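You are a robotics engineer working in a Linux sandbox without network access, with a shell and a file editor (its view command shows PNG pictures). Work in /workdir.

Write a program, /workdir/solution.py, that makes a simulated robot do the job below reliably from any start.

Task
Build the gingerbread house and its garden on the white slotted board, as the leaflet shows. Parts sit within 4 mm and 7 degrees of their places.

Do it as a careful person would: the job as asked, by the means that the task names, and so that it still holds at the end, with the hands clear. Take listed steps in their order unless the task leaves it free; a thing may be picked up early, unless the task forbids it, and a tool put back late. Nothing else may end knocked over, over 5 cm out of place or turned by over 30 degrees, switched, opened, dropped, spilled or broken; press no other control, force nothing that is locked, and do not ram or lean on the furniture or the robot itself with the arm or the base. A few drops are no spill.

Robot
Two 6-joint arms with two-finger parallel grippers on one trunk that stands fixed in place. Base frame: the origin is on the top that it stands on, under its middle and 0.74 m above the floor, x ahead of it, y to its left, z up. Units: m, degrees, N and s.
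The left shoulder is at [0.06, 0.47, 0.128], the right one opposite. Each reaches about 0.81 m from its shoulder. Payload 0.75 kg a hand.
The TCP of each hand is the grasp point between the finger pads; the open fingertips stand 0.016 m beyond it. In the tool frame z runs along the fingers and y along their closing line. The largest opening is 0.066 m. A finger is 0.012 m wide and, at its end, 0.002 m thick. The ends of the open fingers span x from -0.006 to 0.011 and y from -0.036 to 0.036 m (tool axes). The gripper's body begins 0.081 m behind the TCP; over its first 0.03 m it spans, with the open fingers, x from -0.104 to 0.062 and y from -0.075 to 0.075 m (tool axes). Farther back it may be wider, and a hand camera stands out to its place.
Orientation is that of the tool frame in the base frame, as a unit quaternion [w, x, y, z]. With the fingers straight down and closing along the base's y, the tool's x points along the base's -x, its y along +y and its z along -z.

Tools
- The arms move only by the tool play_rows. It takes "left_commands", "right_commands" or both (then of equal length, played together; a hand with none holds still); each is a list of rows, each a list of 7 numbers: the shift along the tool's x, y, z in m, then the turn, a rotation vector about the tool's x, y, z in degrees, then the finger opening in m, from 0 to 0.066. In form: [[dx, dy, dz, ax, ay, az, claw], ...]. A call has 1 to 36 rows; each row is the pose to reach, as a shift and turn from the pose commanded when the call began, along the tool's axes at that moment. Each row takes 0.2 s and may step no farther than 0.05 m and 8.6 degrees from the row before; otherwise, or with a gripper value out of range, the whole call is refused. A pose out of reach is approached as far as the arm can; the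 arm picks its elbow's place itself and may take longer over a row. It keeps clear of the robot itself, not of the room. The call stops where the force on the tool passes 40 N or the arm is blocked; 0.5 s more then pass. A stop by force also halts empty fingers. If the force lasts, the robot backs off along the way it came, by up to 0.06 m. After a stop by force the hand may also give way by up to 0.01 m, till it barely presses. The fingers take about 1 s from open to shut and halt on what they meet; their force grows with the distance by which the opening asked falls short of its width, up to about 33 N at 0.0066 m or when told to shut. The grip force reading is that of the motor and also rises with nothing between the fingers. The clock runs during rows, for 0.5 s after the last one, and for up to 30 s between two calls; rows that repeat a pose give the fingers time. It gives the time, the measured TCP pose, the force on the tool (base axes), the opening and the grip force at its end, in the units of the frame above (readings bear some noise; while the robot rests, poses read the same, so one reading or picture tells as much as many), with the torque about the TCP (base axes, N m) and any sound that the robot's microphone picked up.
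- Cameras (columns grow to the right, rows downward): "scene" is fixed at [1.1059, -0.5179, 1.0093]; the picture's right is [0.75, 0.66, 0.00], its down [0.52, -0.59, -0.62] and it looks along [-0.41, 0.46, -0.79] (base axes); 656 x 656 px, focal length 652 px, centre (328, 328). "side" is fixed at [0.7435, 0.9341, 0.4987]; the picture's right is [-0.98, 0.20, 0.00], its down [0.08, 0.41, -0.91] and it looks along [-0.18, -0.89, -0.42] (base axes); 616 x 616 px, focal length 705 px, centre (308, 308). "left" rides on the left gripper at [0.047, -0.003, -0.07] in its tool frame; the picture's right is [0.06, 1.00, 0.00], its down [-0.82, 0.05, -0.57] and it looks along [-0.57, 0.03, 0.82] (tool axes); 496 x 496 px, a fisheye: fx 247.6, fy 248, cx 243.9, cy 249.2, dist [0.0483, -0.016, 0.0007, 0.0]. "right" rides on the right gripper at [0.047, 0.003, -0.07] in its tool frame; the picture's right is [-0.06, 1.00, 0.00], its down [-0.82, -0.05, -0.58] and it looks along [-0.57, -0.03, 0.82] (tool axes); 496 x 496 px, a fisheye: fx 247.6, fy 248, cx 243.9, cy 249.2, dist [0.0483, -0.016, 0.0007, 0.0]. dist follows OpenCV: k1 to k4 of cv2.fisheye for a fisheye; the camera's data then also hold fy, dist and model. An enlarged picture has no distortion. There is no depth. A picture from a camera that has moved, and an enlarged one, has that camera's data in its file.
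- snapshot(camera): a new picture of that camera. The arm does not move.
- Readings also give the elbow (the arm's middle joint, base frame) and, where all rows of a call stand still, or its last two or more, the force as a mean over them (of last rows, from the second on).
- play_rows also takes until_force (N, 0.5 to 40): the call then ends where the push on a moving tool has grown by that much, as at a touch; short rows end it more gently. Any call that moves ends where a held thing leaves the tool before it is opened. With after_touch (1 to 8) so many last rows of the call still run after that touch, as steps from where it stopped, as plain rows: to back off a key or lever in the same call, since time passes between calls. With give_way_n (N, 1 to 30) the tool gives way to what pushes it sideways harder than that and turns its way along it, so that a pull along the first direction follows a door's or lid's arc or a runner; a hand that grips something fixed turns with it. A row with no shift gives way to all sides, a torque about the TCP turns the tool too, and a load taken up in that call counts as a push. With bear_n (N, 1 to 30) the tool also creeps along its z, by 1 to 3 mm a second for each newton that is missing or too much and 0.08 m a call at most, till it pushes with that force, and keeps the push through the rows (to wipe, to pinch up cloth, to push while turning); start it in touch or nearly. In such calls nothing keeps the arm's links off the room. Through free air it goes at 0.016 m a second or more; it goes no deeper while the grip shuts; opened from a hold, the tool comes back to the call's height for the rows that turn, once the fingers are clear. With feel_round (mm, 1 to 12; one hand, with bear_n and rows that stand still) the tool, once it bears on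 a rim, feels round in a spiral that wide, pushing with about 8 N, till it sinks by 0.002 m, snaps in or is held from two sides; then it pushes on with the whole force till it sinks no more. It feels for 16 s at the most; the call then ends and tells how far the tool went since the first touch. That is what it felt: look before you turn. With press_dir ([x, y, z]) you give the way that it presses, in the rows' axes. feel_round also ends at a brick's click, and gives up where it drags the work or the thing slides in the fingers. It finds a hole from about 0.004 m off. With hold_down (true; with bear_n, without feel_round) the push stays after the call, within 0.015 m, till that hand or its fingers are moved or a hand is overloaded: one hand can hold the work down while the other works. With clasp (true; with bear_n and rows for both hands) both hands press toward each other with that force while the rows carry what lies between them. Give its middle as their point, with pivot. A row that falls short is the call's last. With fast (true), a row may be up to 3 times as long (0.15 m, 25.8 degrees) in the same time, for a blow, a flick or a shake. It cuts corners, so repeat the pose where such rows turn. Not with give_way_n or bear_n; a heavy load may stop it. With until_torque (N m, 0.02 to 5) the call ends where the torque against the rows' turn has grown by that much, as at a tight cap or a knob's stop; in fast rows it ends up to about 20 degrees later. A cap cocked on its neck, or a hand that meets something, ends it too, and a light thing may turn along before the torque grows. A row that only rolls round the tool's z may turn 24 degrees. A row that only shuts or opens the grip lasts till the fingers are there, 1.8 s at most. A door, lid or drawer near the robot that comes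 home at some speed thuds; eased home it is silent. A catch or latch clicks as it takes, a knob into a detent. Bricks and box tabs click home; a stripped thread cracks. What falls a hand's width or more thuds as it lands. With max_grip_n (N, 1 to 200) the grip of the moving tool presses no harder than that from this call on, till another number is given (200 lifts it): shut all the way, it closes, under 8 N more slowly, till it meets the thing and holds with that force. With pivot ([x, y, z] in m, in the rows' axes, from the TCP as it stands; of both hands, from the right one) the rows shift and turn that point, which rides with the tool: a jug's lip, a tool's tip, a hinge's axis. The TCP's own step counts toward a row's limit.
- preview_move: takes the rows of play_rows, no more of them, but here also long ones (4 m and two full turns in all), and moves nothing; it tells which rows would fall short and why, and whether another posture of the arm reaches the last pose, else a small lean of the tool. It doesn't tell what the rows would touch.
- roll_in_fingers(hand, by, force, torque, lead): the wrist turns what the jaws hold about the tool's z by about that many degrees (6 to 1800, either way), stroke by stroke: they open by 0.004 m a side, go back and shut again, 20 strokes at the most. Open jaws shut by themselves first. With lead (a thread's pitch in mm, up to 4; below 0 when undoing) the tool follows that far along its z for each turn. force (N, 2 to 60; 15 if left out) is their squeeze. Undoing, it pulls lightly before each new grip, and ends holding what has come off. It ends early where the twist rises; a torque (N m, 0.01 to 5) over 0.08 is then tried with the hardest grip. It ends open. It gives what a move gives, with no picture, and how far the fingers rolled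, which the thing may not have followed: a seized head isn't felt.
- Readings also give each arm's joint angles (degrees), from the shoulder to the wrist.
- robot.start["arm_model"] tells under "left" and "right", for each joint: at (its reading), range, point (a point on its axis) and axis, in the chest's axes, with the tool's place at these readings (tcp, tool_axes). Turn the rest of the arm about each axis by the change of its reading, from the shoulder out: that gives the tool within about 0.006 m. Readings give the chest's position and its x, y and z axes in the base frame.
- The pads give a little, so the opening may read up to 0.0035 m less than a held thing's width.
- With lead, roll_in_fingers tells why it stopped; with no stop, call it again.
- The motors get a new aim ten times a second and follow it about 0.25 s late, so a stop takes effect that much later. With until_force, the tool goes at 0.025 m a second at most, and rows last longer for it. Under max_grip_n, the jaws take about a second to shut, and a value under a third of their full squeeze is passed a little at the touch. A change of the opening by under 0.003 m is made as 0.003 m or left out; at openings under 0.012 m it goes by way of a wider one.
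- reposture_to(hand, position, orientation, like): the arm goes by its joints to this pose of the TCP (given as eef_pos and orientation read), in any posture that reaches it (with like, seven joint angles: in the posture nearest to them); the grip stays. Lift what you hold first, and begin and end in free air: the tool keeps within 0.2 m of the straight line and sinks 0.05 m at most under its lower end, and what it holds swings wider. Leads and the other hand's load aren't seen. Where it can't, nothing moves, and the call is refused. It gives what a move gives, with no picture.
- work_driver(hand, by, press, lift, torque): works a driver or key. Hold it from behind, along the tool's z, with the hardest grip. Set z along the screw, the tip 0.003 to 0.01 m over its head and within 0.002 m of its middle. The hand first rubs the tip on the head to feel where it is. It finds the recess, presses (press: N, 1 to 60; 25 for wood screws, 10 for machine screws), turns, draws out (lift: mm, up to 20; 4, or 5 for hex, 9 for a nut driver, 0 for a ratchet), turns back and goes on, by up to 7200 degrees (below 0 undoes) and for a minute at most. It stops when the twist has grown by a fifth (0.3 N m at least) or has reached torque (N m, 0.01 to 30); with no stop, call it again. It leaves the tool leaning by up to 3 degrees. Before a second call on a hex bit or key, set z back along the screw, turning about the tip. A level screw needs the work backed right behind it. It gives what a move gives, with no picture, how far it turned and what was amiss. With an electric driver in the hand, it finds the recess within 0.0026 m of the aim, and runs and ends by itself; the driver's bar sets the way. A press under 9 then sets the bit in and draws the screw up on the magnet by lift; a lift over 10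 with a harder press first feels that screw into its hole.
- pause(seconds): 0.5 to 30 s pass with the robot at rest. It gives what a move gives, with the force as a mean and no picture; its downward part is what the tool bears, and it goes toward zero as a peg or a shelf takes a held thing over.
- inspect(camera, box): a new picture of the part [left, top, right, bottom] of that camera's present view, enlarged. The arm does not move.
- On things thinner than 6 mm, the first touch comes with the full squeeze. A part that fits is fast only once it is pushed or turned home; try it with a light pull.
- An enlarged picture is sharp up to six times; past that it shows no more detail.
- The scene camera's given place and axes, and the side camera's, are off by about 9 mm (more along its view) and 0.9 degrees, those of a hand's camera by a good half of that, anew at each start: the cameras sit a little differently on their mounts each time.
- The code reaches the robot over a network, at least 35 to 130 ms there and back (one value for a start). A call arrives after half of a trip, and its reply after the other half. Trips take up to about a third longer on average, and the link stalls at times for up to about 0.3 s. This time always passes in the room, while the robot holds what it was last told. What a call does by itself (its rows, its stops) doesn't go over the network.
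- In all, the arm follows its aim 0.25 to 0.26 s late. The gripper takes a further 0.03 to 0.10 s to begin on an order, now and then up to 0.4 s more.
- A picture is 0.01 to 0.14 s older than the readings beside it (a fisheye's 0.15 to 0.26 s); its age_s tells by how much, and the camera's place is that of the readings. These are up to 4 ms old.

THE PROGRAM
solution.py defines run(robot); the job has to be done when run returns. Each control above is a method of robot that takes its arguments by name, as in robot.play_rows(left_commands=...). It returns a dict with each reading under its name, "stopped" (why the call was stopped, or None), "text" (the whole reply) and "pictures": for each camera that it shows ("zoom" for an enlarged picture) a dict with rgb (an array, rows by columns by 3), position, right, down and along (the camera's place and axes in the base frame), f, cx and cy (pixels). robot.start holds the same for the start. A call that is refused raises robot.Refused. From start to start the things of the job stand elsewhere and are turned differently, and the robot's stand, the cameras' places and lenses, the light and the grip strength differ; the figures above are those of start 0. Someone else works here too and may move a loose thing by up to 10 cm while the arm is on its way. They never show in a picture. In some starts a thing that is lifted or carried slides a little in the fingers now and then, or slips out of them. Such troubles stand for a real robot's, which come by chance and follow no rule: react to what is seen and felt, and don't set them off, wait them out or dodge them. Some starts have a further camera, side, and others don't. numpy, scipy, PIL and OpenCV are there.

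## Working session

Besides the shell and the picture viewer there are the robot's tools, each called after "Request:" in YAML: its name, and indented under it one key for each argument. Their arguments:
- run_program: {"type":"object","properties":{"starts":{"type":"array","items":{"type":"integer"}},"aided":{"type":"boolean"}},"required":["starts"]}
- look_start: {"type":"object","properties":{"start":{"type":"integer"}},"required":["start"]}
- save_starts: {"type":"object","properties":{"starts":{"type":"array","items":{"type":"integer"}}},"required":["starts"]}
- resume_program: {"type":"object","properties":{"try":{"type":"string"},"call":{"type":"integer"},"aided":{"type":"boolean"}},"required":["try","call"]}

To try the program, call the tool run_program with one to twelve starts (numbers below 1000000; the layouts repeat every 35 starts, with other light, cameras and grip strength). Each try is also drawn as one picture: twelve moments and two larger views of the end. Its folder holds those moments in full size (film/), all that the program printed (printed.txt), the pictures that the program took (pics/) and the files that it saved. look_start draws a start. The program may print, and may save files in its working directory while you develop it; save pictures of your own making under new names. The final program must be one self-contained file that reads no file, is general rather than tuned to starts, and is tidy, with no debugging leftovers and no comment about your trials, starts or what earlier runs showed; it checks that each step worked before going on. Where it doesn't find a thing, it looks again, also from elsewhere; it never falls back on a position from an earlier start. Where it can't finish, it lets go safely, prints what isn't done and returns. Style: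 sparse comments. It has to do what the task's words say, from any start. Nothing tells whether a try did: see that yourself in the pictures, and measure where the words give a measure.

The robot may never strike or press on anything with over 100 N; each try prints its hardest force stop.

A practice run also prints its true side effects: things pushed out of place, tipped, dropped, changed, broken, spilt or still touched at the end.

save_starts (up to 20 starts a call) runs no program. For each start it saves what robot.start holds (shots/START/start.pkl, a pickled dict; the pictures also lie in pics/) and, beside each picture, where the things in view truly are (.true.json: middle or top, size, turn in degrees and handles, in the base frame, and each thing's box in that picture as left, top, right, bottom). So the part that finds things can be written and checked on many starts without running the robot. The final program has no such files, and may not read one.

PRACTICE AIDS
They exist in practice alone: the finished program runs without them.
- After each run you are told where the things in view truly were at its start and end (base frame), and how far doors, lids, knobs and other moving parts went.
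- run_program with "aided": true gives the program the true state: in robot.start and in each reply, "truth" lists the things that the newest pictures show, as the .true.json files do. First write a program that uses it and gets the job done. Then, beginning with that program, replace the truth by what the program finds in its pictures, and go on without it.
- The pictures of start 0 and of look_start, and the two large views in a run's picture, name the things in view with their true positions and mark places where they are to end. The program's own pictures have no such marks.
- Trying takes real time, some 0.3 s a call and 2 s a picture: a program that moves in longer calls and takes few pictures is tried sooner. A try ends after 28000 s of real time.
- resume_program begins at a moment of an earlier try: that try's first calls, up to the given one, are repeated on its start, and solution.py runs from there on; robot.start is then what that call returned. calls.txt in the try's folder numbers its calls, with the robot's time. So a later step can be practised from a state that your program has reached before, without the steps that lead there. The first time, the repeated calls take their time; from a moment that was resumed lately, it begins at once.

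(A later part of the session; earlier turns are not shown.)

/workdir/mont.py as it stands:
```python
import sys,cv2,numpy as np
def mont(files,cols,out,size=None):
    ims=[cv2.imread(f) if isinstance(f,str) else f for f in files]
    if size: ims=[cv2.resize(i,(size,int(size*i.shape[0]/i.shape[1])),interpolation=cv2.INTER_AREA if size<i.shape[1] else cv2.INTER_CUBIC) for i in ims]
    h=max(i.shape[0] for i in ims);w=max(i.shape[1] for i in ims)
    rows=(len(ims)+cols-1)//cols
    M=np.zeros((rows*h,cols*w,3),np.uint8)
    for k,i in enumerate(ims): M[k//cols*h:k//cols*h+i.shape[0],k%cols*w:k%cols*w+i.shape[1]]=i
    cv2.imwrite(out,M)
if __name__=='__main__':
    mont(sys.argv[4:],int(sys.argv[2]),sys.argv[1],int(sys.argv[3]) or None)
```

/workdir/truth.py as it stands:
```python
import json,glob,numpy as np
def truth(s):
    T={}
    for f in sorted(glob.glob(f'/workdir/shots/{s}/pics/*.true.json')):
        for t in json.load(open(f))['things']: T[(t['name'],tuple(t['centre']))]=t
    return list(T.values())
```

```bash
cd /workdir && ls -la
```

```text
total 944
drwxr-xr-x 11 agent agent   4096 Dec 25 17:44 .
drwxr-xr-x 22 root  root    4096 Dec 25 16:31 ..
-rw-r--r--  1 agent agent  27295 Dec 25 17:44 all.py
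-rw-r--r--  1 agent agent 368672 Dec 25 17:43 armdata.pkl
-rw-r--r--  1 agent agent   2093 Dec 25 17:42 dev.py
-rw-r--r--  1 agent agent   1949 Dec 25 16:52 e1.py
-rw-r--r--  1 agent agent   1679 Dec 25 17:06 e2.py
-rw-r--r--  1 agent agent   1761 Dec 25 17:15 e3.py
-rw-r--r--  1 agent agent   1980 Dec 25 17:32 e4.py
-rw-r--r--  1 agent agent   4305 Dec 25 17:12 feas.py
-rw-r--r--  1 agent agent 373039 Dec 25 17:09 fric.pkl
drwxr-xr-x  2 agent agent   4096 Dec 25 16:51 geo1
drwxr-xr-x  2 agent agent   4096 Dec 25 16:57 geo2
drwxr-xr-x  2 agent agent   4096 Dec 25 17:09 geo3
-rw-r--r--  1 agent agent  13457 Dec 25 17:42 handeye.pkl
-rw-r--r--  1 agent agent   4176 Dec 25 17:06 lib0.py
-rw-r--r--  1 agent agent   2693 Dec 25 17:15 log.txt
-rw-r--r--  1 agent agent   1485 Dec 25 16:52 mock.py
-rw-r--r--  1 agent agent    647 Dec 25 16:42 mont.py
drwxr-xr-x  2 agent agent   4096 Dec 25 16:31 pics
-rw-r--r--  1 agent agent    824 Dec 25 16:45 rect.py
-rw-r--r--  1 agent agent   2263 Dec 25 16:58 rect2.py
-rw-r--r--  1 agent agent   2024 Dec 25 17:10 rect3.py
drwxr-xr-x 17 agent agent   4096 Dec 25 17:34 runs
drwxr-xr-x 42 agent agent   4096 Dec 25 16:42 shots
-rw-r--r--  1 agent agent   6156 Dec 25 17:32 solution.py
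drwxr-xr-x  2 agent agent   4096 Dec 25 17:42 src
drwxr-xr-x  3 agent agent   4096 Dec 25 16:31 start0
-rw-r--r--  1 agent agent    579 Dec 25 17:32 t1.py
-rw-r--r--  1 agent agent   2765 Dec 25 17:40 t2.py
-rw-r--r--  1 agent agent   1972 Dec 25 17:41 t3.py
-rw-r--r--  1 agent agent   3289 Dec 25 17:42 t4.py
-rw-r--r--  1 agent agent    946 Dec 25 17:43 t5.py
-rw-r--r--  1 agent agent   2256 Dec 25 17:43 t6.py
-rw-r--r--  1 agent agent   1416 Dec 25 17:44 t7.py
-rw-r--r--  1 agent agent    235 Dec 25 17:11 truth.py
drwxr-xr-x  2 agent agent   4096 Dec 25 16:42 v
-rw-r--r--  1 agent agent   3865 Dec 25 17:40 world0.pkl
-rw-r--r--  1 agent agent   3510 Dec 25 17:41 world10.pkl
-rw-r--r--  1 agent agent   3510 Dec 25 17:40 world3.pkl
-rw-r--r--  1 agent agent   3346 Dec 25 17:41 world7.pkl
```

```bash
cd /workdir && cat src/a_geom.py
```

```text
"""Builds the gingerbread house and its garden. Lengths are in mm, angles in radians."""
import itertools

import cv2
import numpy as np
from scipy.spatial import ConvexHull
from scipy.spatial.transform import Rotation

cv2.setNumThreads(1)
norm = np.linalg.norm
rad = np.radians
DEG = np.pi / 180
UP = np.array([0., 0, 1])


# ---------------------------------------------------------------- poses

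def turn(axis, angle):
    i, j = ((1, 2), (2, 0), (0, 1))[axis]
    T = np.eye(4)
    T[i, i] = T[j, j] = np.cos(angle)
    T[j, i] = np.sin(angle)
    T[i, j] = -T[j, i]
    return T


def shift(x=0., y=0., z=0.):
    T = np.eye(4)
    T[:3, 3] = x, y, z
    return T


def at(x, y, z=0., yaw=0.):
    return shift(x, y, z) @ turn(2, rad(yaw))


def inv(T):
    I = np.zeros_like(T)
    I[..., :3, :3] = np.swapaxes(T[..., :3, :3], -1, -2)
    I[..., :3, 3:] = -I[..., :3, :3] @ T[..., :3, 3:]
    I[..., 3, 3] = 1
    return I


def apply(T, points):
    return np.asarray(points) @ np.swapaxes(T[..., :3, :3], -1, -2) + (T[:3, 3] if T.ndim == 2 else T[..., None, :3, 3])


def from_twist(v):
    T = shift(*v[:3])
    T[:3, :3] = Rotation.from_rotvec(v[3:]).as_matrix()
    return T


def to_twist(T):
    return np.r_[T[:3, 3], Rotation.from_matrix(T[:3, :3]).as_rotvec()]


def about(point, T):
    return shift(*point) @ T @ shift(*-np.asarray(point, float))


def blend(A, B, k):
    return A @ from_twist(k * to_twist(inv(A) @ B))


def apart(A, B):
    v = to_twist(inv(A) @ B)
    return norm(v[:3]), norm(v[3:])


def unit(v):
    return v / np.maximum(norm(v, axis=-1, keepdims=True), 1e-12)


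def wrap(a):
    return (a + np.pi) % (2 * np.pi) - np.pi


def yaw_of(T):
    return np.arctan2(T[1, 0], T[0, 0])


# ---------------------------------------------------------------- shapes

COLOURS = ['teal', 'white', 'ginger', 'green', 'red', 'pink', 'blue', 'dark', 'wood']
TEAL, WHITE, GINGER, GREEN, RED, PINK, BLUE, DARK, WOOD = range(9)


class Shape:
    """A union of convex pieces, each given as (corner points, colour), with samples along its edges."""

    def __init__(self, pieces, rims=(), ball=None, step=1.5, bevel=1.):
        self.ball, self.bevel = ball, bevel
        planes, edges, colours = [], [], []
        for points, colour in pieces:
            faces, lines = self.facets(np.array(points, float))
            planes.append(faces)
            colours.append(colour)
            edges += [(*line, colour, False) for line in lines if colour is not None]
        for outline, z, colour in rims:
            for a, b in zip(outline, np.roll(outline, -1, 0)):
                edges.append((np.r_[a, z], np.r_[b, z], UP, unit(np.r_[a[1] - b[1], b[0] - a[0], 0]), colour, True))
        self.planes = np.vstack(planes).astype(np.float32)
        self.first = np.cumsum([0] + [len(p) for p in planes[:-1]])
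        self.colours = np.array([ball[2] if c is None else c for c in colours])
        self.corners = np.vstack([p for p, _ in pieces]).astype(float)
        self.low, self.high = self.corners.min(0), self.corners.max(0)
        self.centre = (self.low + self.high) / 2
        self.radius = norm(self.corners - self.centre, axis=1).max()
        rows = []
        for a, b, n1, n2, colour, rim in edges:
            n = max(1, round(norm(b - a) / step))
            line = np.r_[unit(b - a), n1, n2, colour, rim, norm(b - a) / n]
            rows.append(np.c_[a + np.outer((np.arange(n) + .5) / n, b - a), np.tile(line, (n, 1))])
        rows = np.vstack(rows)
        p, n1, n2 = rows[:, :3], rows[:, 6:9], rows[:, 9:12]
        buried = np.min([self.distance(p + .3 * unit(d)) for d in (n1 + n2, n1 - n2, n2 - n1)], 0) < 0
        self.edges = rows[~buried | (rows[:, 13] > 0)]
        cloud = np.vstack([self.corners, self.edges[:, :3]])
        self.cloud = cloud[np.unique(np.floor(cloud / 4.01 + .3), axis=0, return_index=True)[1]]

    @staticmethod
    def facets(points):
        hull = ConvexHull(points)
        eq = hull.equations
        lines = []
        for i, neighbours in enumerate(hull.neighbors):
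            for k, j in enumerate(neighbours):
                if i < j and eq[i, :3] @ eq[j, :3] < .9995:
                    a, b = points[np.delete(hull.simplices[i], k)]
                    lines.append((a, b, eq[i, :3], eq[j, :3]))
        return eq[np.unique(eq.round(3) + 0., axis=0, return_index=True)[1]], lines

    def heights(self, points):
        return points.astype(np.float32) @ self.planes[:, :3].T + self.planes[:, 3]

    def distance(self, points):
        return np.maximum.reduceat(self.heights(points), self.first, axis=-1).min(-1)

    def entry(self, points, eye, margin=0.):
        """For each piece, how far along the way from each point to the eye it is left (-1 if missed)."""
        b = self.heights(points) - margin
        slope = self.heights(eye) - margin - b
        t = -b / np.where(np.abs(slope) < 1e-6, 1e-6, slope)
        enter = np.maximum.reduceat(np.where(slope <= -1e-6, t, 0), self.first, axis=1)
        leave = np.minimum.reduceat(np.where(slope > -1e-6, t, 1), self.first, axis=1)
        return np.where(np.maximum(enter, 0) < np.minimum(leave, 1), leave, -1)


def box(x, y, z):
    return list(itertools.product(*[(-v, v) if np.isscalar(v) else v for v in (x, y, z)]))


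def arc(radius, z, first=-90, last=90):
    return [(radius * np.cos(a), z + radius * np.sin(a)) for a in rad(np.arange(first, last + 1, 15))]


def rod(radius, z0, z1):
    return [(x, y, z) for x, y in arc(radius, 0, 0, 345) for z in (z0, z1)]


def plate(colour, whole, paired=()):
    """An 8 mm biscuit from half outlines (x, z) that span its middle or stand on both sides of it."""
    pieces = [[(s * x, y, z) for x, z in half for s in (-1, 1) for y in (-4, 4)] for half in whole]
    pieces += [[(s * x, y, z) for x, z in half for y in (-4, 4)] for half in paired for s in (-1, 1)]
    return Shape([(p, colour) for p in pieces])


def lollipop(colour):
    ring = [(np.cos(a), np.sin(a)) for a in rad(np.arange(0, 360, 45))]
    ball = [(BALL * np.cos(e) * x, BALL * np.cos(e) * y, STICK + BALL * np.sin(e))
            for e in rad([-68, -23, 23, 68]) for x, y in ring]
    return Shape([(rod(1.7, 0, 1) + rod(2.75, 2, STICK), WHITE), (ball, None)], ball=(np.array([0, 0, STICK]), BALL, colour))


def slotted(size, colour, seats, extra=()):
    rims = []
    for kind, T in seats:
        half = TAB.get(kind, 0) + .3
        if kind in TAB:
            rims.append((apply(T, [(-half, -4.3, 0), (half, -4.3, 0), (half, 4.3, 0), (-half, 4.3, 0)])[:, :2],
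                         size[2], colour))
        elif not extra:
            rims.append((T[:2, 3] + np.array(arc(2.8, 0, 0, 345))[::2], size[2], colour))
    return Shape([(box(size[0] / 2, size[1] / 2, (5.5, size[2])), colour), *extra], rims, step=2., bevel=0.)


BALL, STICK = 10.9, 51.
LOLLIPOPS = {'blue lollipop': BLUE, 'red lollipop': RED, 'green lollipop': GREEN}
TAB = {'wall': 30, 'gable': 45, 'door': 14, 'ridge': 59, 'notched tree': 15, 'pointed tree': 15,
       'snowman': 13, 'man': 13, 'fence': 25}
BOARD_TOP, RACK_TOP, FLOOR = 20., 14., 6.
HOUSE = at(-20, 35, FLOOR, 90)
ROOF = turn(0, rad(40)) @ shift(0, 31.5, 0)

# The leaflet's steps in order: each part and its place on the board.
STEPS = [
    ('wall', at(-59, 35, FLOOR, 90)), ('wall', at(19, 35, FLOOR, 90)),
    ('gable', at(-20, 80, FLOOR)), ('gable', at(-20, -10, FLOOR)),
    ('door', at(-20, -22.7, FLOOR)),
    ('roof', HOUSE @ shift(0, -55, 66.5) @ ROOF), ('roof', HOUSE @ at(0, 55, 66.5, 180) @ ROOF),
    ('ridge', HOUSE @ shift(z=88)), ('chimney', HOUSE @ shift(z=117)),
    ('notched tree', at(95, 55, FLOOR)), ('pointed tree', at(95, 55, BOARD_TOP, 90)),
    ('snowman', at(106, -22, FLOOR)), ('man', at(52, -32, FLOOR)),
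    ('blue lollipop', at(-115, 50, FLOOR)), ('red lollipop', at(-52, -52, FLOOR)),
    ('green lollipop', at(10, -52, FLOOR)),
    ('fence', at(-123, -45, FLOOR, 90)), ('fence', at(-90, -84, FLOOR)),
    ('fence', at(35, -84, FLOOR)), ('fence', at(98, -84, FLOOR))]
BOARD_SEATS = [(k, T) for k, T in STEPS if T[2, 3] == FLOOR]
RACK_SEATS = {
    'house rack': [(k, at(x, y, 5, 90)) for k, x, y in (
        ('wall', -40, -88), ('wall', -100, 88), ('gable', -40, 55), ('gable', -100, -55),
        ('door', 18, -112), ('ridge', 18, 65))],
    'garden rack': [(k, at(x, y, 5, 90)) for k, x, y in (
        ('notched tree', -80, -55), ('pointed tree', -80, 55), ('fence', 28, -82), ('man', 28, 0),
        ('snowman', 28, 80), ('fence', 82, -82), ('fence', 82, 0), ('fence', 82, 82),
        ('green lollipop', -26, -75), ('blue lollipop', -26, 0), ('red lollipop', -26, 75))]}

SHAPES = {
    'board': slotted((270, 200, BOARD_TOP), WHITE, BOARD_SEATS),
    'house rack': slotted((270, 280, RACK_TOP), TEAL, RACK_SEATS['house rack']),
    'garden rack': slotted((220, 240, RACK_TOP), TEAL, RACK_SEATS['garden rack'],
                           [(box((-34, -18), (y - 8, y + 8), (10, 22)), TEAL) for y in (-75, 0, 75)]),
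    'wall': plate(GINGER, [[(30, 0), (30, 20)], [(40, 14.3), (40, 72)]]),
    'gable': plate(GINGER, [[(45, 0), (45, 60)], [(45, 50.3), (57.3, 59.7), (55, 66.5), (22.2, 94)]],
                   [[(4.5, 90), (4.5, 100), (7.5, 103), (11.5, 103), (27, 90)],
                    [(57.3, 59.7), (64.5, 68.8), (60.7, 72), (51.5, 63.1)]]),
    'door': plate(DARK, [[(14, 0)] + arc(14, 44, 0)]),
    'ridge': plate(GINGER, [[(59, 6.3), (59, 38)], [(38, 0), (40, 2), (40, 10)]],
                   [[(52, 0), (50, 2), (50, 10), (59, 10), (59, 0)],
                    [(12.5, 30), (12.5, 40), (14.5, 42), (59, 42), (59, 30)]]),
    'notched tree': plate(GREEN, [[(15, 0), (15, 30)], [(30.5, 22), (17.3, 48.3)]],
                          [[(4.5, 44), (25.5, 44), (14, 65.7), (4.5, 65.7)],
                           [(4.5, 60), (18.5, 65.7), (8.5, 83.5), (6.5, 83.5), (4.5, 81.5)]]),
    'pointed tree': plate(GREEN, [[(23.1, 35.3), (14.3, 52.5)], [(18.5, 52.5), (0, 82)]],
                          [[(6.5, 0), (4.5, 2), (4.5, 12), (15, 12), (15, 0)],
                           [(4.5, 8.5), (31, 8.5), (17.1, 35.3), (4.5, 35.3)],
                           [(4.5, 30.7), (25.5, 30.7), (20.7, 40), (4.5, 40)]]),
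    'snowman': plate(WHITE, [[(13, 0), (13, 20)], arc(17, 29), arc(11, 53)]),
    'man': plate(GINGER, [[(13, 0), (13, 17), (8, 31)], [(8, 25), (8, 50)], [(8, 37.5), (19, 40), (21, 44), (19.5, 48), (8, 48.5)], arc(9.2, 57)]),
    'fence': plate(GINGER, [[(25, 0), (25, 36.5)]],
                   [[(x - 6.25, 36.5), (x, 43), (x + 6.25, 36.5), (x, 30)] for x in (6.25, 18.75)]),
    'roof': Shape([(box(59, 31.5, (0, 6)), GINGER), (rod(11, 4, 23.4), PINK)]),
    'chimney': Shape([(box(11, 11, (9, 28)), RED), (box(11, (4.5, 11), (0, 12)), RED),
                      (box(11, (-11, -4.5), (0, 12)), RED), (box(12, 12, (28, 33)), WHITE)]),
    **{kind: lollipop(colour) for kind, colour in LOLLIPOPS.items()}}


def section(x0, x1, y0, y1, z):
    return box((x0, x1), (y0, y1), (z,))


# The gripper in its tool frame; the finger is the one on the +y side, shut.
KNUCKLE = section(-16.8, 17.3, 4.5, 20.6, -28)
FINGER_TIP = section(-1.2, 8.5, .1, 1.8, 15.5) + KNUCKLE
FINGER_ROOT = KNUCKLE + section(-21, 29, 6.2, 26, -44) + section(-24, 29, 7.7, 26, -58) + section(-16, 24, 8, 26, -78)
FINGERS = [Shape([(np.array(p) * [1, side, 1], DARK) for p in (FINGER_TIP, FINGER_ROOT)], bevel=0.) for side in (1, -1)]
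PALM = [box((-14, 26), 75, (-105, -73)), box((-28, 37), 27, (-215, -88)), box((-104, -50), 24, (-140, -92)),
        box((-50, -28), 15, (-135, -110))]
CAMERA_CASE = box((46, 66), 8, (-88, -66))


class Body:
    """A thing, a tool or a camera, posed in the frame of its parent."""

    def __init__(self, kind, T, parent=None, shape=None):
        self.kind, self.parent, self.shape = kind, parent, shape or SHAPES.get(kind)
        self.pivot = np.zeros(3) if self.shape is None else self.shape.centre
        self.T = T

    @property
    def T(self):
        return self.rel if self.parent is None else self.parent.T @ self.rel

    @T.setter
    def T(self, T):
        self.rel = T if self.parent is None else inv(self.parent.T) @ T

    @property
    def centre(self):
        return apply(self.T, self.shape.centre)

    def attach(self, parent):
        T, self.parent = self.T, parent
        self.T = T

    def line(self):
        return [self] + ([] if self.parent is None else self.parent.line())

    def distance(self, points):
        return self.shape.distance(apply(inv(self.T), points))
```

```bash
cd /workdir && cat src/b_vision.py && cat dev.py
```

```text
# ---------------------------------------------------------------- vision

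# Colour clusters: class, then mean and spread of log(R/G), log(B/G) and log brightness.
CLUSTERS = [
    (TEAL, -.22, -.22, 5.0, .08, .09, .6), (WHITE, .05, -.2, 5.3, .05, .11, .3), (WHITE, .1, -.35, 4.8, .05, .1, .3),
    (GINGER, .65, -1.15, 3.9, .11, .22, .5), (GINGER, .52, -.85, 4.8, .08, .15, .35),
    (GREEN, -.38, -1.05, 3.9, .2, .28, .7), (RED, 1.1, -.55, 4.0, .28, .2, .6), (PINK, .45, -.15, 5.0, .15, .1, .4),
    (BLUE, -.5, .25, 4.7, .18, .13, .6), (DARK, .2, -.3, 3.1, .22, .25, .45), (WOOD, .28, -.5, 4.8, .06, .11, .5),
    (WOOD, .18, -.6, 4.1, .08, .15, .4)]


def lookup(image, u):
    flat = u.reshape(-1, 2).astype(np.float32)
    rows = -(-len(flat) // 1024)
    grid = np.resize(flat, (rows, 1024, 2))
    values = cv2.remap(image, grid, None, cv2.INTER_LINEAR, borderMode=cv2.BORDER_REPLICATE)
    return values.reshape(rows * 1024, -1)[:len(flat)].reshape(u.shape[:-1] + image.shape[2:])


def camera_pose(picture):
    T = shift(*np.array(picture['position']) * 1000)
    T[:3, :3] = Rotation.from_matrix(np.c_[picture['right'], picture['down'], picture['along']]).as_matrix()
    return T


class View:
    """A picture with its lens, and the body that stands for its camera."""

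    def __init__(self, picture, camera):
        self.camera = camera
        self.rgb = np.asarray(picture['rgb'], np.float32)
        self.size = np.array(self.rgb.shape[1::-1])
        self.f = np.array([picture['f'], picture.get('fy', picture['f'])])
        self.c = np.array([picture['cx'], picture['cy']]) - .5
        self.dist = picture['dist'] if picture.get('model') == 'fisheye' else None
        self.tone = np.sqrt(cv2.GaussianBlur(self.rgb, (0, 0), .5) + 4) * 16
        self.maps = {}

    def project(self, points):
        p = apply(inv(self.camera.T), points)
        if self.dist is None:
            return p[..., :2] / np.maximum(p[..., 2:], 1e-3) * self.f + self.c
        r = norm(p[..., :2], axis=-1, keepdims=True) + 1e-9
        a = np.arctan2(r, p[..., 2:])
        a = np.minimum(a, 1.6)
        return p[..., :2] / r * a * np.polyval([*self.dist[::-1], 1], a * a) * self.f + self.c

    def rays(self, u):
        m = (np.asarray(u, float) - self.c) / self.f
        if self.dist is not None:
            a = r = norm(m, axis=-1, keepdims=True) + 1e-9
            for _ in range(5):
                a = r / np.polyval([*self.dist[::-1], 1], a * a)
            m = m / r * np.tan(np.minimum(a, 1.5))
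        return unit(np.concatenate([m, np.ones_like(m[..., :1])], -1)) @ self.camera.T[:3, :3].T

    def on_plane(self, u, z):
        eye, d = self.camera.T[:3, 3], self.rays(u)
        return eye + d * (z - eye[2]) / np.minimum(d[..., 2:], -1e-3)

    def inside(self, u, border=4):
        ok = np.all((u > border) & (u < self.size - 1 - border), -1)
        return ok if self.dist is None else ok & (norm((u - self.c) / self.f, axis=-1) < 1.07)

    def colour(self, colour, blur=0):
        """How much each pixel looks like this colour class."""
        if not self.maps:
            log = np.log(cv2.GaussianBlur(self.rgb, (0, 0), .6) + 6)
            r, g, b = cv2.split(log)
            features = r - g, b - g, (r + g + b) / 3
            like = np.zeros((len(COLOURS),) + r.shape, np.float32)
            for c, *numbers in CLUSTERS:
                d = 1 + sum(np.square((x - m) / s) for x, m, s in zip(features, numbers, numbers[3:])) / 5
                like[c] += 1 / (np.square(np.square(d)) * np.float32(np.prod(numbers[3:]) ** .5))
            like /= like.sum(0) + 1e-3
            self.maps = {(c, 0): m for c, m in enumerate(like)}
        if (colour, blur) not in self.maps:
            self.maps[colour, blur] = cv2.GaussianBlur(self.maps[colour, 0], (0, 0), blur)
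        return self.maps[colour, blur]

    def hidden(self, points, blockers, owner=None):
        eye = self.camera.T[:3, 3]
        ray = points - eye
        length = norm(ray, axis=1)
        out = np.zeros(len(points), bool)
        for body in blockers:
            margin = 0 if body is owner else getattr(body, 'margin', .5)
            c = body.centre - eye
            along = np.clip(ray @ c / length, 0, length)
            near = np.flatnonzero(~out & (norm(ray * (along / length)[:, None] - c, axis=1) < body.shape.radius + margin))
            if len(near):
                I = inv(body.T)
                out[near] = body.shape.entry(apply(I, points[near]), apply(I, eye), margin).max(1) >= 0
        return out

    def edges(self, body, blockers, spacing):
        """Visible edge samples in the body's frame: point, direction, outward, colour, is outline."""
        shape, T = body.shape, body.T
        eye = apply(inv(T), self.camera.T[:3, 3])
        e = shape.edges
        sight = unit(eye - e[:, :3])
        f1, f2 = np.sum(sight * e[:, 6:9], 1), np.sum(sight * e[:, 9:12], 1)
        rim = e[:, 13] > 0
        outline = np.where(rim, f1 > .15, (f1 > 0) != (f2 > 0))
        crease = (np.minimum(f1, f2) > .12) & (np.sum(e[:, 6:9] * e[:, 9:12], 1) < .8) & ~rim
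        outward = np.where(rim[:, None], e[:, 9:12], unit(e[:, 6:9] + e[:, 9:12]))
        across = unit(np.cross(e[:, 3:6], sight))
        across *= np.sign(np.sum(across * outward, 1))[:, None]
        rounding = across - (e[:, 6:9] + e[:, 9:12]) / (1 + np.sum(e[:, 6:9] * e[:, 9:12], 1))[:, None]
        rows = np.c_[e[:, :3] + shape.bevel * rounding * outline[:, None], e[:, 3:6], outward, e[:, 12], outline, e[:, 14],
                     unit(e[:, 6:9] + e[:, 9:12] * ~rim[:, None]) * (.25 + shape.bevel * outline[:, None])]
        rows = rows[outline | crease]
        if shape.ball:
            centre, radius, colour = shape.ball
            axis, d = unit(eye - centre), norm(eye - centre)
            a = unit(np.cross(axis, [.3, .5, .8]))
            ring = np.array([np.cos(t) * a + np.sin(t) * np.cross(axis, a) for t in np.arange(48) * np.pi / 24])
            out = ring * np.sqrt(max(1 - (radius / d) ** 2, 0)) + axis * radius / d
            rows = np.vstack([rows, np.c_[centre + radius * out, np.cross(axis, ring), out,
                                          np.tile([colour, 1, radius * np.pi / 24], (48, 1)), out * .5]])
        p = apply(T, rows[:, :3])
        u = self.project(p)
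        pixels = norm(self.project(p + rows[:, 3:6] @ T[:3, :3].T * .1) - u, axis=1) * 10 * rows[:, 11]
        keep = self.inside(u) & ((np.arange(len(u)) * .618034) % 1 < pixels / spacing)
        rows = rows[keep]
        return rows[~self.hidden(apply(T, rows[:, :3] + rows[:, 12:15]), blockers, body), :11]


class Fit:
    """Moves the free bodies so that the edges of the shown ones match the pictures.

    free maps each body to the spread (mm, degrees) or the covariance of its pose about its pivot.
    """

    def __init__(self, views, shown, free, blockers, spacing=4.):
        self.views, self.shown, self.blockers, self.spacing = views, shown, blockers, spacing
        self.free = list(free)
        self.start = [body.rel for body in free]
        self.root = np.zeros((6 * len(free),) * 2)
        for i, s in enumerate(free.values()):
            s = np.asarray(s, float)
            root = np.diag(s * [1, 1, 1, DEG, DEG, DEG]) if s.ndim == 1 else np.linalg.cholesky(s + 1e-12 * np.eye(6))
            self.root[6 * i:6 * i + 6, 6 * i:6 * i + 6] = root
        self.root = self.root[:, np.abs(self.root).sum(0) > 0]
        self.x = np.zeros(self.root.shape[1])
        self.cov = np.eye(len(self.x))
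        self.matched, self.seen = {}, {}
        self.sample()

    def sample(self):
        self.sets = [(view, body, rows) for view in self.views for body in self.shown
                     for rows in [view.edges(body, self.blockers, self.spacing)] if len(rows)]

    def set(self, x):
        self.x = x
        for body, rel, v in zip(self.free, self.start, (self.root @ x).reshape(-1, 6)):
            body.rel = rel @ about(body.pivot, from_twist(v))

    def linear(self):
        """Pixels, outward normals, pixel Jacobians and pixels per mm of all samples."""
        out = []
        for view, body, rows in self.sets:
            T = body.T
            p = apply(T, rows[:, :3])
            u = view.project(p[:, None] + np.r_[np.zeros((1, 3)), np.eye(3) * .05])
            u, dp = u[:, 0], (u[:, 1:] - u[:, :1]).transpose(0, 2, 1) * 20
            t = unit(np.einsum('nij,nj->ni', dp, rows[:, 3:6] @ T[:3, :3].T))
            n = t[:, ::-1] * [1, -1]
            n *= np.where(np.einsum('ni,nij,nj->n', n, dp, rows[:, 6:9] @ T[:3, :3].T) < 0, -1, 1)[:, None]
            J = np.zeros((len(p), 2, len(self.root)))
            for i, node in enumerate(self.free):
                sign = (node in body.line()) - (node in view.camera.line())
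                if sign:
                    N = node.T
                    d = dp @ N[:3, :3] * sign
                    J[..., 6 * i:6 * i + 3] = d
                    J[..., 6 * i + 3:6 * i + 6] = np.cross((apply(inv(N), p) - node.pivot)[:, None], d)
            out.append((u, n, J @ self.root, norm(dp, axis=(1, 2)) / 1.41))
        return [np.concatenate(part) for part in zip(*out)]

    def groups(self):
        """Indices of the outline samples of each view and colour."""
        found, first = {}, 0
        for view, _, rows in self.sets:
            for colour in np.unique(rows[:, 9]).astype(int):
                index = first + np.flatnonzero((rows[:, 9] == colour) & (rows[:, 10] > 0))
                found[view, colour] = np.r_[found.get((view, colour), index[:0]), index]
            first += len(rows)
        return {key: index for key, index in found.items() if len(index)}

    def search(self, tries=240):
        """Coarse stage: a shrinking random search for the pose whose outlines enclose the right colours."""
        rng = np.random.default_rng(len(self.x))
        mean, cov = self.x, self.cov
        for stage in range(14):
            if stage % 4 == 0:
                self.set(mean)
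                if stage:
                    self.sample()
                if not self.sets:
                    return self
                u, n, J, _ = self.linear()
                base, groups = mean, self.groups()
                stride = 1 + sum(map(len, groups.values())) // 260
                groups = {key: index[::stride] for key, index in groups.items()}
                Jn = np.einsum('ni,nid->nd', n, J)
            spread = np.sqrt(np.mean(np.sum(Jn @ cov * Jn, 1)))
            if spread < .7 or not groups:
                break
            blur = int(2 ** np.clip(np.round(np.log2(spread * .3)), 0, 3))
            x = mean + rng.standard_normal((tries, len(mean))) @ np.linalg.cholesky(cov + 1e-9 * np.eye(len(mean))).T
            x[0] = mean
            score = -.4 * np.sum(x * x, 1)
            for (view, colour), index in groups.items():
                w = u[index] + np.einsum('nid,kd->kni', J[index], x - base, optimize=True)
                image, d = view.colour(colour, blur), n[index] * blur * 1.6
                score += (lookup(image, w - d) - lookup(image, w + d)).sum(1) * stride
            best = x[np.argsort(-score)[:tries // 10]]
            weights = np.linspace(1, .1, len(best))
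            step = best - mean
            mean = np.average(best, 0, weights)
            cov = .25 * cov + .6 * np.cov(best.T, aweights=weights).reshape(cov.shape) + .1 * step.T @ step / len(best)
        self.set(mean)
        self.cov = np.linalg.inv(np.linalg.inv(9 * cov + 1e-9 * np.eye(len(mean))) + np.eye(len(mean)))
        self.sample()
        return self

    def refine(self, rounds=5):
        """Fine stage: pairs each sample with a nearby colour step and solves for the poses."""
        reach = np.arange(-7, 8.)
        for k in range(rounds):
            if not self.sets:
                return self
            if k == 2:
                self.sample()
                if not self.sets:
                    return self
            u, n, J, scale = self.linear()
            J = np.einsum('ni,nid->nd', n, J)
            w = u[:, None] + reach[:, None] * n[:, None]
            side = (n[:, ::-1] * [1, -1])[:, None]
            profile, first = np.zeros(w.shape[:2] + (3,), np.float32), 0
            for view, _, rows in self.sets:
                i = slice(first, first + len(rows))
                profile[i] = sum(lookup(view.tone, w[i] + s * side[i]) for s in (-1, 0, 1)) / 3
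                first += len(rows)
            slope = norm(profile[:, 2:] - profile[:, :-2], axis=2)
            a, b, c = slope[:, :-2], slope[:, 1:-1], slope[:, 2:]
            offset = reach[2:-2] + np.clip(.5 * (a - c) / np.minimum(a - 2 * b + c, -1e-6), -.5, .5)
            strength = np.where((b > a) & (b >= c) & (b > 7), b / (b + 25), 0)
            outline = np.zeros(len(u), bool)
            for (view, colour), index in self.groups().items():
                like = lookup(view.colour(colour), w[index])
                strength[index] *= np.clip(.45 + like[:, :-4] - .7 * like[:, 4:], .12, 1.2)
                outline[index] = True
            noise = np.hypot(.45, .15 * scale) * np.where(outline, 1, 1.6)
            spread = np.hypot(noise * 1.6, np.sqrt(np.sum(J @ self.cov * J, 1)) + 2 * .4 ** k)
            merit = strength / (1 + (offset / spread[:, None]) ** 2) ** 1.5
            pick = merit.argmax(1)
            r, sure = offset[np.arange(len(u)), pick], strength[np.arange(len(u)), pick]
            x = self.x
            for j in range(4):
                miss = (r - J @ (x - self.x)) / np.hypot(noise * 1.5, spread * .5 ** j)
                weight = np.minimum(sure * 2, 1) / (1 + miss ** 2) ** 2 / noise ** 2 * self.spacing / 12
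                information = J.T * weight @ J
                x = np.linalg.solve(information + np.eye(len(x)), J.T * weight @ (r + J @ self.x))
            hit = (sure > .1) & (np.abs(r - J @ (x - self.x)) < 2 * noise)
            self.cov = np.linalg.inv(information + np.eye(len(x)))
            self.set(x)
        self.matched, self.seen, first = {}, {}, 0
        for _, body, rows in self.sets:
            i = slice(first, first + len(rows))
            self.seen[body] = self.seen.get(body, 0) + outline[i].sum()
            self.matched[body] = self.matched.get(body, 0) + (hit & outline)[i].sum()
            first += len(rows)
        self.residual = u, n, r, hit
        return self

    def share(self, *bodies):
        """The part of these bodies' visible outlines that was found in the pictures."""
        return sum(self.matched.get(b, 0) for b in bodies) / (sum(self.seen.get(b, 0) for b in bodies) + 3)

    def covariance(self, body):
        root = self.root[6 * self.free.index(body):][:6]
        return root @ self.cov @ root.T

    def undo(self):
        self.set(0 * self.x)
import os
os.environ['OMP_NUM_THREADS']=os.environ['OPENBLAS_NUM_THREADS']='1'
import glob,json,pickle,time,sys
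exec(compile(''.join(open(f).read() for f in sorted(glob.glob('/workdir/src/[a-y]_*.py'))),'/workdir/all.py','exec'))
open('/workdir/all.py','w').write(''.join(open(f).read() for f in sorted(glob.glob('/workdir/src/[a-y]_*.py'))))
from mont import mont
from truth import truth
np.set_printoptions(precision=2,suppress=True,linewidth=200)
def load(f):
    p=json.load(open(f[:-4]+'.json')); p['rgb']=cv2.imread(f)[...,::-1].copy(); return p
def start(s): return pickle.load(open(f'/workdir/shots/{s}/start.pkl','rb'))
def draw(view,bodies,blockers=None,k=2,crop=None,col=(255,0,255),im=None,sp=3):
    if im is None: im=cv2.resize(view.rgb[...,::-1].astype(np.uint8),None,fx=k,fy=k,interpolation=cv2.INTER_CUBIC)
    for b in bodies:
        r=view.edges(b,bodies if blockers is None else blockers,sp/k*2)
        for u,o in zip(view.project(apply(b.T,r[:,:3])),r[:,10]):
            cv2.circle(im,tuple(np.round(((u+.5)*k-.5)*16).astype(int)),14,col if o else (255,255,0),-1,cv2.LINE_AA,4)
    if crop is not None: im=im[crop[1]*k:crop[3]*k,crop[0]*k:crop[2]*k]
    return im
def tw(T): v=to_twist(T); return np.r_[v[:3],np.degrees(v[3:])]
def true_world(s):
    T=truth(s); b=[t for t in T if 'board' in t['name']][0]
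    board=Body('board',at(b['centre'][0]*1e3,b['centre'][1]*1e3,0,b['yaw'])); B=[board]
    for rack,(k1,k2) in (('house rack',('door','ridge')),('garden rack',('notched tree','pointed tree'))):
        P=[np.array([t for t in T if k in t['name']][0]['centre'][:2])*1e3 for k in (k1,k2)]
        Q=[dict(RACK_SEATS[rack])[k][:2,3] for k in (k1,k2)]
        yaw=np.arctan2(*(P[1]-P[0])[::-1])-np.arctan2(*(Q[1]-Q[0])[::-1]); R=turn(2,yaw)
        c=(P[0]+P[1])/2-R[:2,:2]@(Q[0]+Q[1])/2
        r=Body(rack,shift(*c)@R); B.append(r)
        B+=[Body(k,r.T@S,r) for k,S in RACK_SEATS[rack] if k in TAB]
    return B
def rpose(r,h):
    q=r[h+'_orientation']; T=shift(*np.array(r[h+'_eef_pos'])*1e3); T[:3,:3]=Rotation.from_quat([*q[1:],q[0]]).as_matrix(); return T
```

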